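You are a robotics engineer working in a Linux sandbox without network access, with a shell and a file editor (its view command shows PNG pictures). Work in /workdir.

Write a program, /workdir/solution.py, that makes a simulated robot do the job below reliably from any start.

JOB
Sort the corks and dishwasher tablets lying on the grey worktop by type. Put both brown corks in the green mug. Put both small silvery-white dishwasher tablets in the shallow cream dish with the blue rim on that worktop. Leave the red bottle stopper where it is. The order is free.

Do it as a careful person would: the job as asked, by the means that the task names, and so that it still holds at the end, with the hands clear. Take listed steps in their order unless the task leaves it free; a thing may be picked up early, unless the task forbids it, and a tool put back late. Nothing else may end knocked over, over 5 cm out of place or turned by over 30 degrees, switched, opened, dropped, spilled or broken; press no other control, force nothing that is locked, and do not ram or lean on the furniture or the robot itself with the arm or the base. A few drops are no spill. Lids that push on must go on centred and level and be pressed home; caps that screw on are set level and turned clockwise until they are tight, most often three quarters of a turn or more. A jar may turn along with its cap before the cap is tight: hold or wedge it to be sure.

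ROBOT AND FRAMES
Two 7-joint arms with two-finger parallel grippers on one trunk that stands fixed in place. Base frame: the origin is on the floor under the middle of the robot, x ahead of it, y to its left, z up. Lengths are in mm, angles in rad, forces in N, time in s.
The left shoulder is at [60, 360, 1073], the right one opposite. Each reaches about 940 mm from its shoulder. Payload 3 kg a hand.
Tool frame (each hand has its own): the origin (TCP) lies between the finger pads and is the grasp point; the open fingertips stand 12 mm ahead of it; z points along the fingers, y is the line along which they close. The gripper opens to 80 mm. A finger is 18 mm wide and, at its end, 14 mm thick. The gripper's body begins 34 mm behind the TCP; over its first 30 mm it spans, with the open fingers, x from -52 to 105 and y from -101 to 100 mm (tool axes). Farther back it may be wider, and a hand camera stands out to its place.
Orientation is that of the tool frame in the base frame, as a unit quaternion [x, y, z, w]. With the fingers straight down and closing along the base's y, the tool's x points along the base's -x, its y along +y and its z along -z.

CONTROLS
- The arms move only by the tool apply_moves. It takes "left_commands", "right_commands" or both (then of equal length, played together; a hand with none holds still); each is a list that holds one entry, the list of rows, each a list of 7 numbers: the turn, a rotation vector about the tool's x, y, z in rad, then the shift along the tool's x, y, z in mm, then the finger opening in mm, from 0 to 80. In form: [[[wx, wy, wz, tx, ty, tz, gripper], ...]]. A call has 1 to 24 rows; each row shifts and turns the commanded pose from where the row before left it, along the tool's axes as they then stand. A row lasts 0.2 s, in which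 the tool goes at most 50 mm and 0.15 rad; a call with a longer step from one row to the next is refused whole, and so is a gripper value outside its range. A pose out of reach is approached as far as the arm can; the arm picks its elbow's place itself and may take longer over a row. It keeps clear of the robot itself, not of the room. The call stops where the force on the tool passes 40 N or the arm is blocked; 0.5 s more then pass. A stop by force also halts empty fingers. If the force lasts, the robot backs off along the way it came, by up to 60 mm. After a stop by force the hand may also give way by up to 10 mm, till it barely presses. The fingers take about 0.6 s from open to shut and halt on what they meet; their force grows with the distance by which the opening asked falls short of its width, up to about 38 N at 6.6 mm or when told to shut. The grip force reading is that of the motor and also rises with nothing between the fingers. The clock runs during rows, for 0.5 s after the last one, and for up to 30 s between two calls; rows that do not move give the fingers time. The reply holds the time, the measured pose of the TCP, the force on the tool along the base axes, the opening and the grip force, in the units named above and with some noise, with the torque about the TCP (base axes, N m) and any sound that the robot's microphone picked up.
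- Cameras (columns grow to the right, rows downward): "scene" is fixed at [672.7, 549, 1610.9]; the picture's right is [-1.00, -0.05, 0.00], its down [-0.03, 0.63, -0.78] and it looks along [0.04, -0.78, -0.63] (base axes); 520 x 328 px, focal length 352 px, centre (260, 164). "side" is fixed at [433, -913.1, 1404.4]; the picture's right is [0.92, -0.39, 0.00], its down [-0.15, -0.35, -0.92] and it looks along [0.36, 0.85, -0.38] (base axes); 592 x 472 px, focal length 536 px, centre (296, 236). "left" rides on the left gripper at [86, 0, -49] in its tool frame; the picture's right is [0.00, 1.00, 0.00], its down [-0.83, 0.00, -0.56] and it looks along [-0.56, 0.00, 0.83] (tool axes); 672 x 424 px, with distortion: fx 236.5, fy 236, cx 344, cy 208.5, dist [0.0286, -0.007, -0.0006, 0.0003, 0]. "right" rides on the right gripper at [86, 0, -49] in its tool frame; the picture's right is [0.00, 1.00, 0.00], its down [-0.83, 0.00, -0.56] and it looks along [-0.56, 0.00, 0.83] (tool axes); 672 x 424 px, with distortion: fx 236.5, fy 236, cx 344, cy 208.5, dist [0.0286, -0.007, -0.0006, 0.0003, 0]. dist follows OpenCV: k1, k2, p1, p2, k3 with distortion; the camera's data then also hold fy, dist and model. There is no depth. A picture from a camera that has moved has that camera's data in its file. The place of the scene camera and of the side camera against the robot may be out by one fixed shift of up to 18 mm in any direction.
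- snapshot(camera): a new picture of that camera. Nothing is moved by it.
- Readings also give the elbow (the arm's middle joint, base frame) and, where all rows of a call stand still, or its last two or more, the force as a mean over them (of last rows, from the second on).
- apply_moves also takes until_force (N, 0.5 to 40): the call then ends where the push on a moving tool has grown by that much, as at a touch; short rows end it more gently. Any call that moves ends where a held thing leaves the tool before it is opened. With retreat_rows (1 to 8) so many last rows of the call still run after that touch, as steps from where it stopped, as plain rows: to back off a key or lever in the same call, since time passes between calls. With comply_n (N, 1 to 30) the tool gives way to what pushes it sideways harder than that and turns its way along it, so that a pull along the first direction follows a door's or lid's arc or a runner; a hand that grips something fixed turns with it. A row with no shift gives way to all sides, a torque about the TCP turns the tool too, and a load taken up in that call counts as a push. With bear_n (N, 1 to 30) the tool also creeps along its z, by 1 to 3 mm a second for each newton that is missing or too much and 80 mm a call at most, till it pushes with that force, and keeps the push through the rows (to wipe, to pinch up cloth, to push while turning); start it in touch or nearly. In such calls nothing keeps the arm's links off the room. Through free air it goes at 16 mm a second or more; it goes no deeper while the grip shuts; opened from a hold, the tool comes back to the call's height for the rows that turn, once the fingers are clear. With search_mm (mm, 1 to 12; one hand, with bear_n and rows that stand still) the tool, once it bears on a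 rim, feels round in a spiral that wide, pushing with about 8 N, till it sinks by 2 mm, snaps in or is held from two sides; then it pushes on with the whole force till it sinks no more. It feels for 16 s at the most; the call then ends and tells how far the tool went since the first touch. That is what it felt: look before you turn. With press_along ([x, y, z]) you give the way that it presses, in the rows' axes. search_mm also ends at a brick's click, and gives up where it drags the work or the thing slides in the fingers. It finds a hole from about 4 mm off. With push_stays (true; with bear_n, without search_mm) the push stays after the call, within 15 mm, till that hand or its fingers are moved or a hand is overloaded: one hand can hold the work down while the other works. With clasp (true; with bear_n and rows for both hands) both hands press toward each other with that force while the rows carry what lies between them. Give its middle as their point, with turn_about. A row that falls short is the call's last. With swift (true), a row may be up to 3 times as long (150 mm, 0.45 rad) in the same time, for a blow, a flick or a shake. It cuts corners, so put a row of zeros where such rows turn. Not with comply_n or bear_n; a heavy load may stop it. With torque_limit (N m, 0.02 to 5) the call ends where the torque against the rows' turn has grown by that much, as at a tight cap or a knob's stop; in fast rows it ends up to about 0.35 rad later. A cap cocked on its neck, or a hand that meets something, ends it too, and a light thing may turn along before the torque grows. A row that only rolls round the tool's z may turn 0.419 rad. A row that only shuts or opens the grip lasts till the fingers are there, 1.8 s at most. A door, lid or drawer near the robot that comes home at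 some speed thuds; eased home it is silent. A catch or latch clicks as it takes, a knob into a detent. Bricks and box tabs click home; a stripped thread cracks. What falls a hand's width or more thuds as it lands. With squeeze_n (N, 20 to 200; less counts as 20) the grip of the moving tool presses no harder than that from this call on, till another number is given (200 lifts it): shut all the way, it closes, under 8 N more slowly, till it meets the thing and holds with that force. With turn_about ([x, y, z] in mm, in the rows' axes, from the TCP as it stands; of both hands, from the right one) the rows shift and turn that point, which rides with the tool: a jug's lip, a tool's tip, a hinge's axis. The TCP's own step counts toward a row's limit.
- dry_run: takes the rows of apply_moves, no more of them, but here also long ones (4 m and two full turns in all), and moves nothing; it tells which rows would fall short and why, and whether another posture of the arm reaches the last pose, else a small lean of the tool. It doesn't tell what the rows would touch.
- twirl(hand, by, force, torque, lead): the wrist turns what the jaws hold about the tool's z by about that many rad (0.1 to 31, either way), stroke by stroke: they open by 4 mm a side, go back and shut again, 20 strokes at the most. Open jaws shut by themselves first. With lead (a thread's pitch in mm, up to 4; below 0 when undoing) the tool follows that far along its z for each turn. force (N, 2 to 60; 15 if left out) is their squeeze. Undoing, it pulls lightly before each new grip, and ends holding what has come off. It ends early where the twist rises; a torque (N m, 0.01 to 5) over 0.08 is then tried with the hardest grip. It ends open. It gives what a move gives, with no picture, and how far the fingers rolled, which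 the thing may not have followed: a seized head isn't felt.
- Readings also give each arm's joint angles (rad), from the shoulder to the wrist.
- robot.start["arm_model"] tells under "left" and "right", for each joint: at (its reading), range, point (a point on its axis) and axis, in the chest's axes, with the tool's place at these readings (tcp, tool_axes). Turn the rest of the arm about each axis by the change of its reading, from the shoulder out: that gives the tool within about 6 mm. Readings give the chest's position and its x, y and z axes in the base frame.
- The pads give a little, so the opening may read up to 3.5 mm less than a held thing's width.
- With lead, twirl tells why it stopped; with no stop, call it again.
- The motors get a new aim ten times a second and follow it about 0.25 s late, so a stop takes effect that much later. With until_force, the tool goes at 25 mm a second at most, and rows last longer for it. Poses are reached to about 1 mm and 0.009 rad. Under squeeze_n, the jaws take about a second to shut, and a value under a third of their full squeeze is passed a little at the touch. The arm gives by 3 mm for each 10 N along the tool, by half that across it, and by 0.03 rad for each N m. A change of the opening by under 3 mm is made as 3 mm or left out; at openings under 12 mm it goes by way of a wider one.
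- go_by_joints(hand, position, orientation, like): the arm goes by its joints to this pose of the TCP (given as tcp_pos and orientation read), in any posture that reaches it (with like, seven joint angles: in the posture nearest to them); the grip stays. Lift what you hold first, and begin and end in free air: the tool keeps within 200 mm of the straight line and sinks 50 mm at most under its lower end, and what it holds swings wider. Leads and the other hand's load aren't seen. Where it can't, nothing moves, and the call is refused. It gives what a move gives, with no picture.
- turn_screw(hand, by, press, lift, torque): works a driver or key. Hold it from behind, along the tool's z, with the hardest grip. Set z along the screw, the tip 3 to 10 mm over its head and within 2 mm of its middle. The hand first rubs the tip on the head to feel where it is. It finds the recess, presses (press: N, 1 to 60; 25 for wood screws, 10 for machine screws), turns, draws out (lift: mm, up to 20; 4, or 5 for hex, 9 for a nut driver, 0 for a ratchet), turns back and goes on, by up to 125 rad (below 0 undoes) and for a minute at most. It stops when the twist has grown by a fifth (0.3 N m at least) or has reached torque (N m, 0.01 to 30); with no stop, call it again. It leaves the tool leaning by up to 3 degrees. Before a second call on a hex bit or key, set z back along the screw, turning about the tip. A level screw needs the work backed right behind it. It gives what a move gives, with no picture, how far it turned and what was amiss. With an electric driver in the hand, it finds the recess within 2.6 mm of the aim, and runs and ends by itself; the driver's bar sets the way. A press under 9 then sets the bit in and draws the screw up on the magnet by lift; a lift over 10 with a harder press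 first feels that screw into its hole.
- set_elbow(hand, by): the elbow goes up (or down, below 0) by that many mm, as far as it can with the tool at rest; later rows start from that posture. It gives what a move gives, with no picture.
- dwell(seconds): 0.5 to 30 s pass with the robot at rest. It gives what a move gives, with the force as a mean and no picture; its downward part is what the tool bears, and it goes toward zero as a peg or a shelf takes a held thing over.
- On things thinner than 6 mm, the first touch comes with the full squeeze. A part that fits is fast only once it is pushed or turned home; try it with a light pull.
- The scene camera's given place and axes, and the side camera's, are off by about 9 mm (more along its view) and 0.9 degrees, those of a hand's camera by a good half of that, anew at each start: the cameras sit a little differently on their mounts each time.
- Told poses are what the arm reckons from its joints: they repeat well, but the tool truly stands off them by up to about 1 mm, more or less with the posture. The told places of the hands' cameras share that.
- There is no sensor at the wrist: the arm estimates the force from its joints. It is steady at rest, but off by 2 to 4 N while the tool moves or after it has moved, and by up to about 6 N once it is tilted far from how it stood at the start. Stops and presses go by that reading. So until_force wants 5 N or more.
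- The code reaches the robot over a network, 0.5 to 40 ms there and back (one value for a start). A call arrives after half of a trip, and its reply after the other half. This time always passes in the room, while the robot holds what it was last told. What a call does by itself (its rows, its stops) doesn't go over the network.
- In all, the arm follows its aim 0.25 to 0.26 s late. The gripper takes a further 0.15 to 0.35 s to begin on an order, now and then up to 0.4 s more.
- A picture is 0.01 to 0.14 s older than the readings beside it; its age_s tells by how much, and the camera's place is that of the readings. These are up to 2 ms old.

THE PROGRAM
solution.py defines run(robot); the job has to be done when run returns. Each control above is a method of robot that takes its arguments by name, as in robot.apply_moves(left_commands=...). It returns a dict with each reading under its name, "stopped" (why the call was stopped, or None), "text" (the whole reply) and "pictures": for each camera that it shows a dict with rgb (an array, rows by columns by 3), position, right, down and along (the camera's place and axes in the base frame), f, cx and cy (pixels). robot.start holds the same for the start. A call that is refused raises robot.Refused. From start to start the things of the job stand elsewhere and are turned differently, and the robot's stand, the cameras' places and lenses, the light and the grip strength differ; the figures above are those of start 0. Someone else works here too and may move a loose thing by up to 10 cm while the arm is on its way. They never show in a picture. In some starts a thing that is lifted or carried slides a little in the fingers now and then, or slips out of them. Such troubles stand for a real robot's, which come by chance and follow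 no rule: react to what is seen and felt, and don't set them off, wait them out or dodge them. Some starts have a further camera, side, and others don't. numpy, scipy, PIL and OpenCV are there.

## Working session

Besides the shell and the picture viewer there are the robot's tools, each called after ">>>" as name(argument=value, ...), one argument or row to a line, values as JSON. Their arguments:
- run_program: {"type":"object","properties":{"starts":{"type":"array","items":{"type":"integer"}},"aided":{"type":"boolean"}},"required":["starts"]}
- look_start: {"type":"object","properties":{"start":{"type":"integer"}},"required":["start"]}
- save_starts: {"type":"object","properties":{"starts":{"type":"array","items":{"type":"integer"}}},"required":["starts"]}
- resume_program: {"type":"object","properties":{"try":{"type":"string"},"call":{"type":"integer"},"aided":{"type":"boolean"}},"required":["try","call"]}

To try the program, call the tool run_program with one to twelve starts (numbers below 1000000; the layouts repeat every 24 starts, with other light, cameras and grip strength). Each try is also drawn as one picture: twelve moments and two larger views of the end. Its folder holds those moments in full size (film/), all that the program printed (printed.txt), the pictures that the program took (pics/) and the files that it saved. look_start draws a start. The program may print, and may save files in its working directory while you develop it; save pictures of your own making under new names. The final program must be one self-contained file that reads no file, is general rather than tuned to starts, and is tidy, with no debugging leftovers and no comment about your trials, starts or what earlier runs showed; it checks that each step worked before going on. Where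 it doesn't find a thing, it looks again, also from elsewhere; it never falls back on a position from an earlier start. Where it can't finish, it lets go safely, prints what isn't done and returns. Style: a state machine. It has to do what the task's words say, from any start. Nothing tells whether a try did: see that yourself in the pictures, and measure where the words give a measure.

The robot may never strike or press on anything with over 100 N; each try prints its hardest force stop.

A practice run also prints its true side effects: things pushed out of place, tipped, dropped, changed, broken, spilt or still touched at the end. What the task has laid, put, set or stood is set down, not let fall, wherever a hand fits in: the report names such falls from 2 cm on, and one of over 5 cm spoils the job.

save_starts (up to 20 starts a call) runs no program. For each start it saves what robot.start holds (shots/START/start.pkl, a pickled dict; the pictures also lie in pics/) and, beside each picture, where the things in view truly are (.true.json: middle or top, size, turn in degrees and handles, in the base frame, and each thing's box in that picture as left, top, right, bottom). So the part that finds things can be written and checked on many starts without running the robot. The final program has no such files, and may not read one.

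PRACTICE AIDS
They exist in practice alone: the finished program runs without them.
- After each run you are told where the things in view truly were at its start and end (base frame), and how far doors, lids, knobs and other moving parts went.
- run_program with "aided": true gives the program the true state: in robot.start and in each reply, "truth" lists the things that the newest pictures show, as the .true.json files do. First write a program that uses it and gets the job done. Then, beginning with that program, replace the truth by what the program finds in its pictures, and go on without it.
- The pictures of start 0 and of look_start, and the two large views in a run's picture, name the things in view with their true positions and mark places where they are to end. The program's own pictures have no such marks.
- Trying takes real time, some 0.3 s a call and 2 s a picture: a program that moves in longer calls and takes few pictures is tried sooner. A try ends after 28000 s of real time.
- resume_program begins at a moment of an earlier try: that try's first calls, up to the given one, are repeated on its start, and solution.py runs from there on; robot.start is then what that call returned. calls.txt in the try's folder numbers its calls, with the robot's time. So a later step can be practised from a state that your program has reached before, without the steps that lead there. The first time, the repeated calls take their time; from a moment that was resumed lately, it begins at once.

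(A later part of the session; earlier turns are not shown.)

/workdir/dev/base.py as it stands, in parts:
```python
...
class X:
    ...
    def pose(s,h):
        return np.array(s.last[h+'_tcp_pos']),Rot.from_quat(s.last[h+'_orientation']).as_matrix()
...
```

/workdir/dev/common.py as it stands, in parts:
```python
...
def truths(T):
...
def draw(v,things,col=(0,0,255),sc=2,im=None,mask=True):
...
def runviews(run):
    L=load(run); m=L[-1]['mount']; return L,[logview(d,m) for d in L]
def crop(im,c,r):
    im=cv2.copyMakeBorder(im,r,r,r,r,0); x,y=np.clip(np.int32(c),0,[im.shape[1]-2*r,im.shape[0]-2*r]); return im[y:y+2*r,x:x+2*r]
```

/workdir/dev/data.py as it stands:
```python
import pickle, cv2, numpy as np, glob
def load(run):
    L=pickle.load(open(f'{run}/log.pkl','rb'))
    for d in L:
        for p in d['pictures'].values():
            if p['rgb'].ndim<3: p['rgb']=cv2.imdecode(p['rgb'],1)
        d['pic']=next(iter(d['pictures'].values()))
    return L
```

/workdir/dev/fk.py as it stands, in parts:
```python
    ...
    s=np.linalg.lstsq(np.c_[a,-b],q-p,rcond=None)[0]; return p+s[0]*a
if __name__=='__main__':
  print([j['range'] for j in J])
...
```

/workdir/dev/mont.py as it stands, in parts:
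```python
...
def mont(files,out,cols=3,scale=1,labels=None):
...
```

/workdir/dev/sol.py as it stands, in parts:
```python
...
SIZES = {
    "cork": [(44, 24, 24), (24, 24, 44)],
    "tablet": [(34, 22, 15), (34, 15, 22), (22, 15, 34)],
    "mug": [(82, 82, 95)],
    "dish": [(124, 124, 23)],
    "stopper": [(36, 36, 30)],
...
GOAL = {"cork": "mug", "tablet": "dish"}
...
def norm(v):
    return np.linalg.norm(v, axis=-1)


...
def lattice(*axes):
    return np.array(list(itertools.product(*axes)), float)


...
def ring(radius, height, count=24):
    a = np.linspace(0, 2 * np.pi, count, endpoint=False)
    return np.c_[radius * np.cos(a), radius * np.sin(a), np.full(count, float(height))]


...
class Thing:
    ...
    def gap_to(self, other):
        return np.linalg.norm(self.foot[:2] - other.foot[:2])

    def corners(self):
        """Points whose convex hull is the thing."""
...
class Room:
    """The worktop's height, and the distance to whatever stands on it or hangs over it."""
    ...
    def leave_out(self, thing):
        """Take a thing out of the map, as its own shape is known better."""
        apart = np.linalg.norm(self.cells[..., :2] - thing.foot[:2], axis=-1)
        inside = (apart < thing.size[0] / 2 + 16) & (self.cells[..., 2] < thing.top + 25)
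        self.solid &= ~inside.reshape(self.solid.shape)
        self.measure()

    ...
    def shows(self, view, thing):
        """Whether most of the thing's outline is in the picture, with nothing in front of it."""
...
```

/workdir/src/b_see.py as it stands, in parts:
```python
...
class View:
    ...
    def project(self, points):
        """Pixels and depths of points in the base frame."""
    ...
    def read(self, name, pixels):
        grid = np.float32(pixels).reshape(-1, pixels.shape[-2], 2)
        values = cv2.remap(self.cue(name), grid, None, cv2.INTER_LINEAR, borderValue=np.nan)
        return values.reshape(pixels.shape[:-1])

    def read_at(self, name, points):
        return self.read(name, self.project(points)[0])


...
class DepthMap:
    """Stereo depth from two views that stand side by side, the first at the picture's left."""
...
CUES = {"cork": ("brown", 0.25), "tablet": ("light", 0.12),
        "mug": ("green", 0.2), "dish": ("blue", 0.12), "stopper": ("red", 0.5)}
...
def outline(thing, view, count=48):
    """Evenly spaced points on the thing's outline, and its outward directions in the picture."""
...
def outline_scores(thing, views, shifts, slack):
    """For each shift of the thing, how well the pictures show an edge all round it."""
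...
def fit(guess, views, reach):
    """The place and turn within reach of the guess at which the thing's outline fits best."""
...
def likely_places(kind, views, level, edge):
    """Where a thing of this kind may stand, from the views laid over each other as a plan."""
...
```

View /workdir/out/m.png

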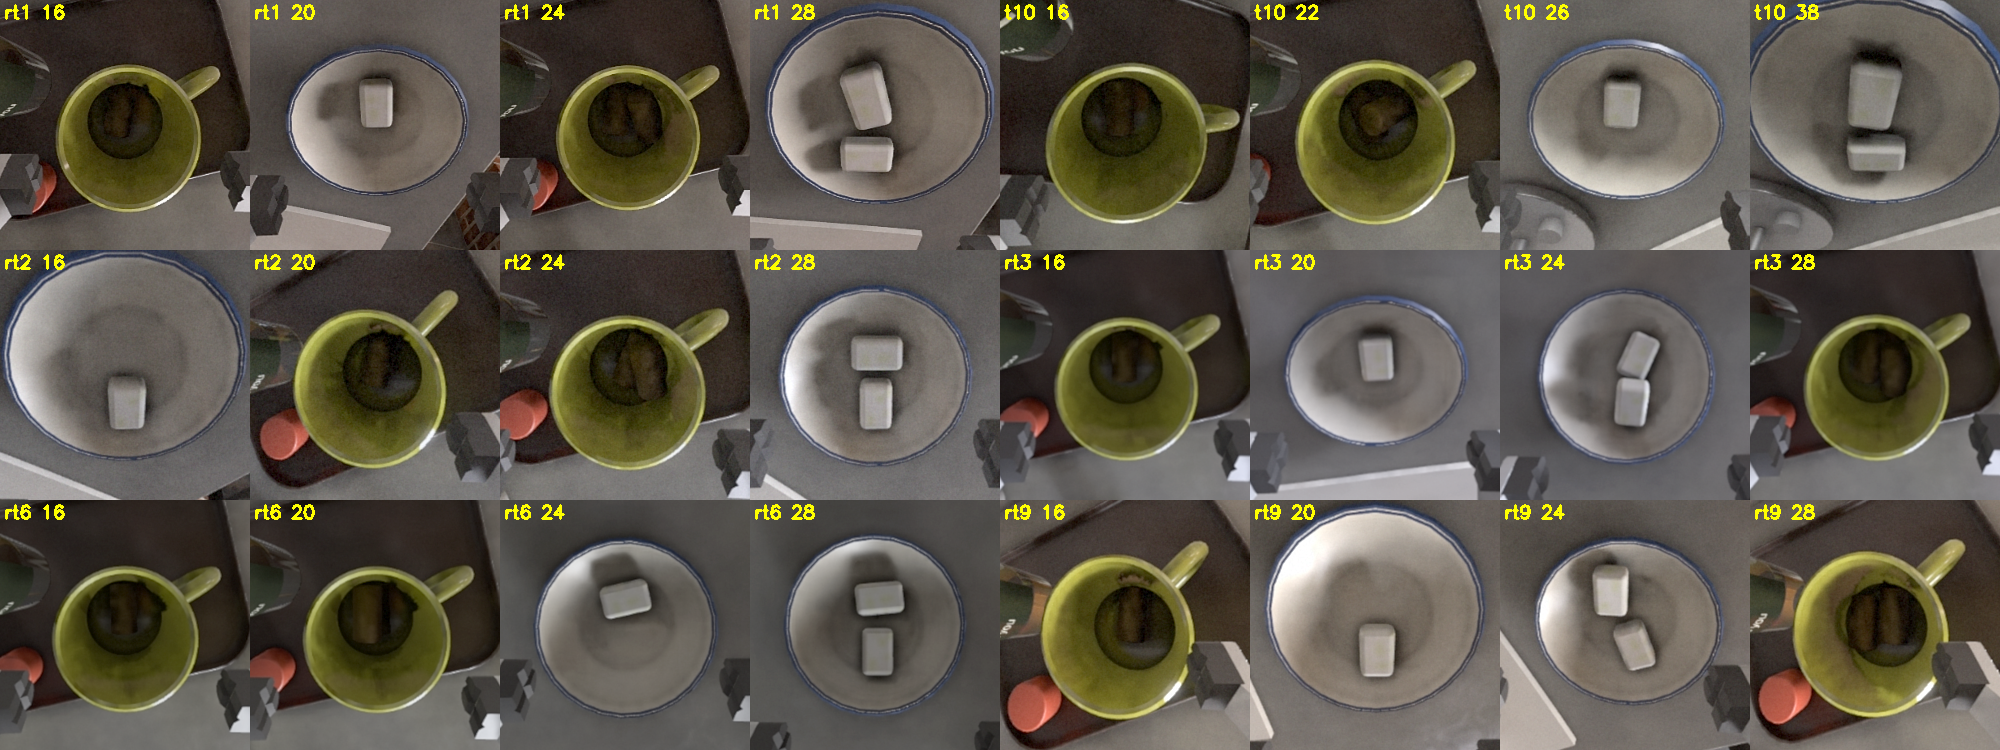

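```bash
cd /workdir && cat > dev/t7.py <<'E'
from common import *
L,V=runviews('runs/008_start10'); out=[]
for i in (18,28,30,32,34,36):
    v=V[i]; T=truths(L[i]['truth']); t=min(T,key=lambda t:norm(t.foot-v.pose[:3])); t.foot[2]=891.1
    f=fit(t,[v],8)
    print(i,f.foot-t.foot,round(f.score,2),outline_scores(t,[v],np.zeros((1,3)),2.)[0].round(2))
    out.append(crop(draw(v,[f],sc=2),v.project(t.middle)[0]*2,200))
L,V=runviews('runs/008_start2')
for i in (29,30,31):
    v=V[i]; ts=[Thing('cork',SIZES['cork'][0],np.array([668.1,-573.9,891.6]),.05),Thing('tablet',SIZES['tablet'][2],np.array([1018.4,-336.9,891.6]),.15)]
    for t in ts: out.append(crop(draw(v,[t],sc=2),v.project(t.middle)[0]*2,200))
mont(out,'out/m.png',6,.8)
E
python3 dev/t7.py; grep -A22 -n "snap 20" runs/008_start3/trace.txt | cut -c1-330
```

```text
18 [ 2. -2.  0.] 0.48 0.4
28 [-0.5 -2.3  0. ] 0.48 0.44
30 [-4.4 -4.   0. ] 0.44 0.41
32 [6.8 0.8 0. ] 0.5 0.29
34 [-1.2 -0.6  0. ] 0.52 0.47
36 [-1.5  0.4  0. ] 0.56 0.43
85:    snap 20
86-  -> CHOOSE cpu 0.1 {'cork': 1, 'tablet': 1} cork[ 724.8 -381.4  890.4]/0/h24/0.63 tablet[ 802.1 -335.7  891.5]/52/h15/0.91 stopper[ 916.7 -302.9  897.9]/0/h30/0.42 mug[ 950.1 -407.9  897.3]/0/h95/0.78 dish[678.9  -2.2 892.3]/0/h23/0.83 tablet[675.4 -12.9 891.5]/-95/h15/0.87  
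87->> choose
88-  -> APPROACH cpu 0.3 {'cork': 1, 'tablet': 1} target tablet[ 802.1 -335.7  891.5]/52/h15/0.91 pick [ 802 -336  907   52    5    6] 2 
89->> approach
90-    #61 t=113.2 n=5 [ 680 -112  985   66    7    0] w 39.8 0.0 F [-0.7, -0.7, -0.8] elb [239.0, -279.0, 1333.9]  
91-    #62 t=114.8 n=5 [ 697 -206  985   55    9    2] w 39.8 0.0 F [0.3, 0.2, -0.9] elb [233.0, -307.1, 1344.8]  
92-    #63 t=116.7 n=7 [ 796 -344  982   52    5    6] w 39.8 0.2 F [-0.4, 0.2, -0.3] elb [312.2, -348.0, 1281.1]  
93-    snap 21
94-  -> GRASP cpu 2.9 {'cork': 1, 'tablet': 1} dish[678.9  -2.2 892.3]/0/h23/0.83 tablet[675.4 -12.9 891.5]/-95/h15/0.87 cork[ 727.6 -381.6  891.5]/0/h24/0.75 tablet[ 803.3 -336.1  891.5]/52/h15/0.92 mug[ 942.8 -407.3  896.4]/0/h95/0.79 stopper[ 928.8 -299.7  891.5]/0/h30/0.53  
95->> grasp
96-    #65 t=121.8 n=20 [ 803 -337  906   52    5    6] w 39.8 0.0 F [0.2, 1.2, 1.5] elb [334.0, -340.9, 1250.2]  
97-    snap 22
98-    #67 t=123.6 n=4 [ 803 -337  906   52    5    6] w 21.3 26.1 F [0.0, 1.2, 1.4] elb [334.0, -340.9, 1250.2]  
99-    #68 t=125.5 n=7 [ 797 -345  981   52    4    6] w 21.3 25.5 F [0.0, 0.0, -0.3] elb [314.1, -347.1, 1278.2]  
100-  -> CARRY cpu 0.2 {'cork': 1, 'tablet': 1} target tablet[ 803.3 -336.1  891.5]/52/h15/0.92 pick [ 803 -337  907   52    5    6] 1 
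101->> carry
102-    #69 t=130.6 n=7 [ 708 -221  955   61   18   -7] w 21.3 25.7 F [-0.2, -1.1, 0.3] elb [239.0, -293.0, 1338.0]  
103-    #70 t=133.0 n=9 [665 -45 959  93  14 -28] w 21.3 26.2 F [-1.2, -1.0, -0.4] elb [245.1, -204.7, 1293.0]  
104-    #71 t=134.5 n=5 [658  40 984 110  13 -36] w 21.3 26.4 F [0.1, -0.1, 0.2] elb [261.0, -153.9, 1229.0]  
105-    snap 23
106-  -> RELEASE cpu 3.2 {'cork': 1, 'tablet': 1} tablet[675.4 -12.9 891.5]/-95/h15/0.87 cork[ 727.6 -381.6  891.5]/0/h24/0.75 mug[ 942.8 -407.3  896.4]/0/h95/0.79 stopper[ 928.8 -299.7  891.5]/0/h30/0.53 dish[678.6  -0.5 893.1]/0/h23/0.84  
107->> release
```

View /workdir/out/m.png

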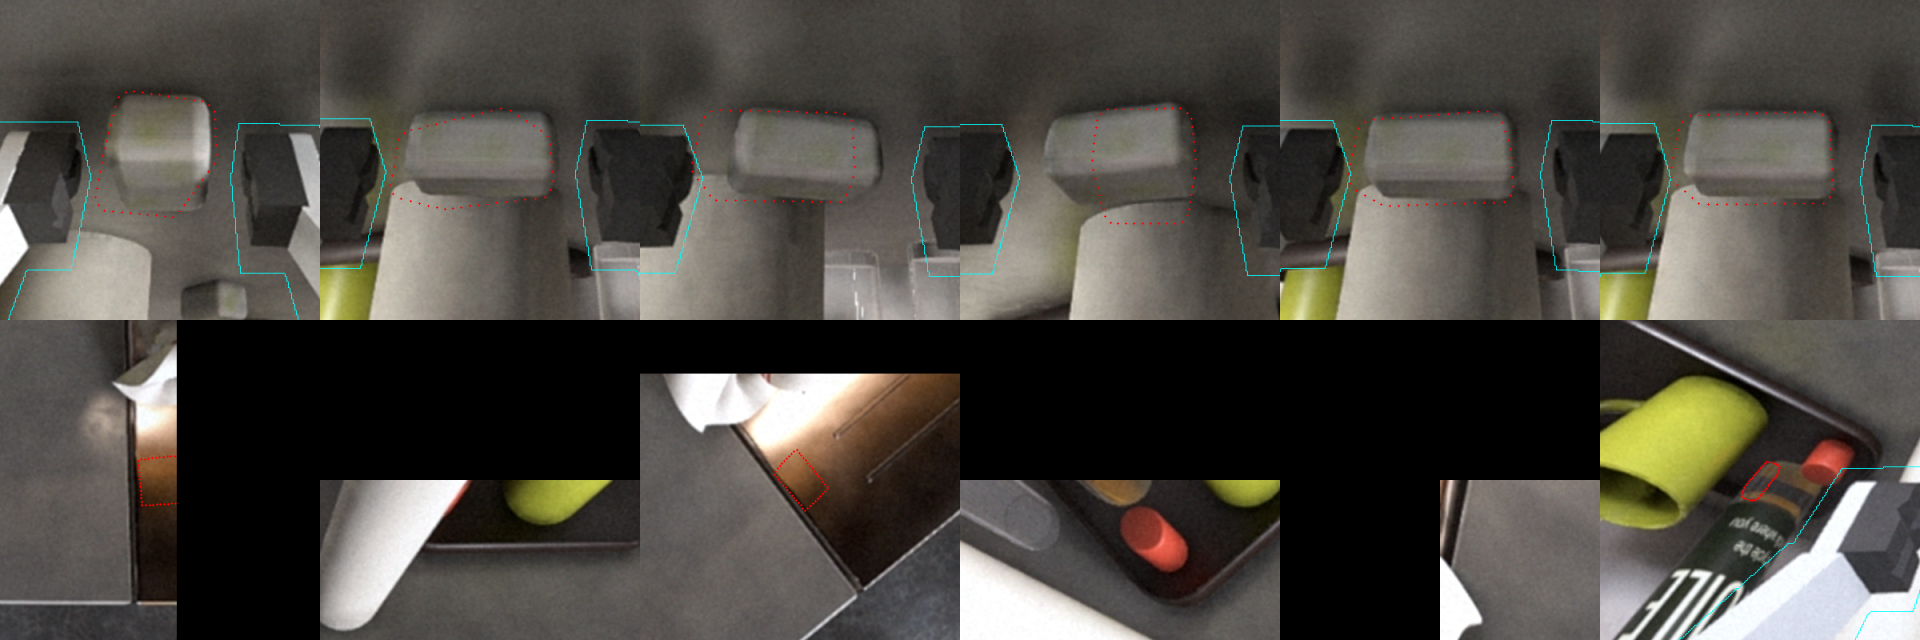

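```bash
cd /workdir && cat > dev/feat.py <<'E'
from common import *
import sys,pickle,warnings,glob; warnings.simplefilter('ignore')
def edges(thing,view,slack,cue=None):
    c,contrast=CUES[thing.kind]; cue=cue or c
    points,outward=outline(thing,view); pixels,depth=view.project(points); scale=view.lens[0,0]/max(depth.mean(),30)
    step=outward*max(1.2,slack*scale); return (view.read(cue,pixels-step)-view.read(cue,pixels+step))/contrast
def feats(t,views):
    f={}
    for n,sl in (('1',1.),('4',4.)):
        E=np.array([edges(t,v,sl) for v in views]); S=E/(.5+abs(E))
        f['s'+n]=np.nanmean(S); f['c'+n]=np.nanmean(np.maximum(S,0)); f['a'+n]=np.nanmean(abs(S))
        sec=np.sort(np.nan_to_num(np.nanmean(S.reshape(len(views),8,6),2),nan=.5),1); f['w'+n]=sec[:,:4].mean()
    core=lattice(*[(-4,0,4)]*3)+t.middle; around=ring(t.size[0]/2+14,0)+t.foot
    for cue in ('red','brown','light'):
        f[cue]=np.mean([np.nanmedian(v.read_at(cue,core))-np.nanmedian(v.read_at(cue,around)) for v in views])
        f['sd'+cue]=np.mean([np.nanstd(v.read_at(cue,t.middle+.7*(t.corners()-t.middle))) for v in views])
    f['px']=np.mean([236/norm(v.place-t.middle) for v in views])
    return f
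def getroom(run,V,L):
    room=Room([DepthMap(*V[i:i+2]) for i in range(7)]); room.level=L[-1]['level']
    for t in L[13]['things']:
        if t[0] in('mug','stopper'): room.leave_out(Thing(*t))
    return room
if __name__=='__main__':
  for run in sys.argv[1:]:
    L,V=runviews(run); room=getroom(run,V,L); R=[]
    for idx in [list(range(13))]+[[i] for i in range(8,len(V))]:
        views=[V[i] for i in idx]; T=truths(sum((L[i]['truth'] for i in idx),[])); tag=L[idx[0]]['tag']+('M' if len(idx)>1 else '')
        if L[idx[0]]['load'] is not None: continue
        for kind in GOAL:
            for place in likely_places(kind,views,room.level,room.edge)[:10]:
                g=Thing(kind,SIZES[kind][0],place); sh=[v for v in views if room.shows(v,g)]
                if not sh: continue
                for size in SIZES[kind]:
                    t=fit(Thing(kind,size,place),sh,12); s2=[v for v in sh if room.shows(v,t)]
                    if not s2 or t.score<.3: break
                    tt=[x for x in T if x.kind==kind]; near=min(tt,key=t.gap_to) if tt else None; gap=t.gap_to(near) if near else 999
                    R.append(dict(run=run,idx=idx[0],tag=tag,kind=kind,h=size[2],foot=t.foot,yaw=t.yaw,gap=gap,indish=bool(near and near.foot[2]>892),n=len(s2),rng=norm(t.foot[:2]-views[0].pose[:2]),**feats(t,s2)))
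                    if gap<25: break
    pickle.dump(R,open(run+'/feat.pkl','wb'))
E
(timeout 560 python3 dev/feat.py runs/008_start{1,2,3} & timeout 560 python3 dev/feat.py runs/008_start{6,9,10}; wait)
cat > dev/feat2.py <<'E'
import pickle,glob,numpy as np
np.set_printoptions(precision=2,suppress=True,linewidth=200)
R=sum((pickle.load(open(f,'rb')) for f in glob.glob('runs/*/feat.pkl')),[])
K=['s1','c1','w1','s4','c4','w4','red','brown','light','sdlight','sdbrown','px']
print(K)
for kind in('cork','tablet'):
    A=[r for r in R if r['kind']==kind]
    for name,S in (('true M',[r for r in A if r['gap']<6 and r['tag']=='surveyM']),('true hover',[r for r in A if r['gap']<6 and r['tag']=='approach' and r['rng']<60]),('true dish',[r for r in A if r['gap']<9 and r['indish'] and r['tag']=='check' and r['rng']<120]),('true single',[r for r in A if r['gap']<6 and r['tag'] in('survey','search','review','approach','check')])):
        if not S: continue
        X=np.array([[r[k] for k in K] for r in S]); print(kind,name,len(S)); print('  min',X.min(0)); print('  5% ',np.percentile(X,5,0)); print('  max',X.max(0))
    F=sorted([r for r in A if r['gap']>25],key=lambda r:-r['s1']); seen=[]
    print(kind,'false',len(F))
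    for r in F:
        key=(r['run'],tuple((r['foot'][:2]/30).round()))
        if key in seen: continue
        seen.append(key); print('     ',np.array([r[k] for k in K]),r['run'][-7:],r['idx'],r['tag'],r['h'],r['foot'][:2].round(),round(r['rng']))
        if len(seen)>13: break
E
python3 dev/feat2.py
```

```text
['s1', 'c1', 'w1', 's4', 'c4', 'w4', 'red', 'brown', 'light', 'sdlight', 'sdbrown', 'px']
cork true M 12
  min [ 0.62  0.62  0.58  0.73  0.73  0.7   0.17  0.45 -0.08  0.12  0.03  0.49]
  5%  [ 0.62  0.62  0.58  0.73  0.73  0.7   0.17  0.45 -0.07  0.14  0.03  0.49]
  max [0.64 0.64 0.61 0.76 0.76 0.73 0.18 0.47 0.13 0.35 0.06 0.6 ]
cork true hover 12
  min [0.69 0.69 0.67 0.79 0.79 0.78 0.18 0.47 0.08 0.14 0.01 1.51]
  5%  [0.69 0.69 0.67 0.79 0.79 0.78 0.18 0.47 0.08 0.15 0.02 1.51]
  max [0.71 0.71 0.69 0.8  0.8  0.79 0.2  0.49 0.18 0.29 0.04 1.66]
cork true dish 2
  min [ 0.43  0.46  0.26  0.54  0.6   0.29  0.13  0.03 -0.08  0.14  0.22  1.07]
  5%  [ 0.43  0.46  0.26  0.54  0.6   0.29  0.13  0.05 -0.07  0.15  0.22  1.07]
  max [0.46 0.47 0.36 0.58 0.62 0.38 0.17 0.46 0.24 0.31 0.26 1.1 ]
cork true single 72
  min [ 0.46  0.47  0.36  0.58  0.62  0.38  0.13  0.03 -0.31  0.07  0.01  0.46]
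  5%  [ 0.59  0.59  0.56  0.73  0.73  0.69  0.14  0.39 -0.26  0.09  0.02  0.49]
  max [0.75 0.75 0.72 0.8  0.8  0.79 0.21 0.52 0.44 0.43 0.22 1.89]
cork false 571
      [0.8  0.8  0.77 0.84 0.84 0.82 0.7  0.84 0.02 0.28 0.07 0.4 ] _start9 8 survey 24 [ 983. -267.] 454
      [0.68 0.68 0.52 0.65 0.69 0.44 0.71 0.83 0.29 0.25 0.08 0.42] _start1 8 survey 24 [ 927. -271.] 405
      [ 0.64  0.64  0.51  0.74  0.74  0.62 -0.01  0.5  -0.29  0.13  0.06  0.4 ] start10 34 grasp 44 [1063. -519.] 500
      [0.64 0.64 0.45 0.67 0.68 0.48 0.7  0.83 0.06 0.3  0.27 0.41] _start9 8 survey 44 [ 974. -261.] 443
      [ 0.64  0.64  0.49  0.69  0.69  0.53 -0.04  0.66 -0.13  0.04  0.09  0.34] start10 35 approach 44 [1063. -620.] 595
      [0.63 0.63 0.52 0.74 0.74 0.65 0.64 0.67 0.44 0.33 0.1  0.44] _start2 32 approach 24 [ 979. -284.] 446
      [ 0.61  0.61  0.48  0.69  0.7   0.57 -0.05  0.71  0.12  0.22  0.08  0.49] start10 35 approach 24 [ 959. -438.] 385
      [ 0.6   0.6   0.44  0.66  0.66  0.51 -0.03  0.68 -0.13  0.04  0.1   0.39] start10 35 approach 44 [1019. -540.] 503
      [ 0.6   0.6   0.5   0.72  0.72  0.62 -0.05  0.68  0.27  0.16  0.1   0.56] start10 31 approach 44 [ 931. -382.] 322
      [ 0.59  0.59  0.47  0.66  0.66  0.54  0.07  0.54 -0.85  0.19  0.17  0.37] _start2 8 survey 24 [ 971. -383.] 507
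      [ 0.59  0.59  0.47  0.64  0.64  0.52 -0.02  0.19  0.04  0.1   0.14  0.36] start10 8 survey 24 [1012. -360.] 527
      [ 0.58  0.58  0.46  0.63  0.63  0.51  0.04  0.35 -0.45  0.15  0.14  0.36] _start2 8 survey 44 [ 979. -389.] 516
      [ 0.57  0.58  0.39  0.64  0.65  0.47 -0.04  0.64 -0.09  0.04  0.11  0.41] start10 35 approach 44 [1007. -519.] 479
      [ 0.57  0.57  0.44  0.63  0.63  0.51  0.03  0.2  -0.56  0.09  0.19  0.36] _start3 8 survey 44 [ 980. -391.] 520
tablet true M 12
  min [ 0.87  0.87  0.85  0.9   0.9   0.88 -0.02 -0.07  0.49  0.08  0.03  0.46]
  5%  [ 0.88  0.88  0.86  0.9   0.9   0.89 -0.02 -0.07  0.49  0.1   0.03  0.47]
  max [0.92 0.92 0.91 0.93 0.93 0.92 0.   0.06 0.82 0.21 0.05 0.56]
tablet true hover 17
  min [ 0.9   0.9   0.87  0.9   0.9   0.88 -0.02 -0.04  0.45  0.04  0.01  1.43]
  5%  [ 0.9   0.9   0.88  0.9   0.9   0.88 -0.02 -0.03  0.46  0.04  0.02  1.44]
  max [0.94 0.94 0.93 0.93 0.93 0.93 0.02 0.09 0.67 0.24 0.04 1.58]
tablet true dish 18
  min [ 0.82  0.83  0.75  0.7   0.8   0.45 -0.05 -0.11  0.42  0.02  0.01  1.28]
  5%  [ 0.85  0.85  0.79  0.78  0.82  0.64 -0.04 -0.1   0.44  0.04  0.01  1.29]
  max [ 0.93  0.93  0.92  0.95  0.95  0.94 -0.02 -0.05  0.8   0.37  0.04  1.92]
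tablet true single 113
  min [ 0.74  0.78  0.56  0.7   0.78  0.45 -0.05 -0.11  0.38  0.02  0.01  0.44]
  5%  [ 0.86  0.86  0.8   0.87  0.88  0.81 -0.04 -0.1   0.44  0.04  0.01  0.47]
  max [0.94 0.94 0.93 0.95 0.95 0.94 0.03 0.09 0.91 0.37 0.06 1.92]
tablet false 1558
      [0.87 0.87 0.76 0.91 0.91 0.88 0.64 0.79 0.94 0.18 0.02 0.48] _start2 31 review 22 [ 938. -301.] 358
      [0.86 0.86 0.82 0.91 0.91 0.88 0.6  0.72 1.07 0.13 0.03 0.47] _start2 31 review 15 [ 946. -300.] 366
      [0.86 0.86 0.83 0.91 0.91 0.89 0.66 0.81 1.02 0.14 0.03 0.48] _start3 10 survey 15 [ 930. -302.] 350
      [0.86 0.86 0.83 0.91 0.91 0.88 0.67 0.79 0.98 0.25 0.03 0.48] _start6 10 survey 22 [ 923. -301.] 344
      [0.85 0.85 0.8  0.9  0.9  0.87 0.68 0.83 0.93 0.23 0.03 0.43] _start9 9 survey 15 [ 980. -254.] 389
      [0.84 0.84 0.81 0.9  0.9  0.88 0.65 0.78 0.95 0.32 0.04 0.43] _start9 9 survey 22 [ 973. -253.] 381
      [ 0.82  0.82  0.75  0.89  0.89  0.84 -0.02 -0.01  0.9   0.14  0.03  0.45] _start1 31 review 22 [717.  61.] 368
      [0.82 0.82 0.78 0.81 0.84 0.7  0.72 0.89 0.63 0.24 0.04 0.46] start10 9 survey 15 [ 933. -233.] 339
      [0.81 0.83 0.59 0.88 0.9  0.81 0.23 0.41 0.42 0.27 0.26 0.7 ] _start9 25 approach 22 [ 592. -127.] 257
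      [0.8  0.8  0.73 0.78 0.82 0.66 0.71 0.77 1.02 0.33 0.06 0.46] _start1 9 survey 15 [ 918. -263.] 331
      [ 0.8   0.8   0.73  0.86  0.86  0.81 -0.02 -0.02  1.04  0.16  0.04  0.44] _start1 31 review 15 [720.  77.] 384
      [ 0.8   0.8   0.72  0.88  0.88  0.83 -0.02 -0.01  0.8   0.15  0.03  0.46] _start3 30 review 34 [728.  -6.] 347
      [0.79 0.79 0.74 0.85 0.85 0.8  0.27 0.35 0.8  0.22 0.18 0.44] _start2 32 approach 22 [ 969. -265.] 452
      [ 0.78  0.78  0.68  0.85  0.85  0.77 -0.03 -0.07  0.83  0.19  0.03  0.38] start10 8 survey 15 [ 756. -508.] 482
```

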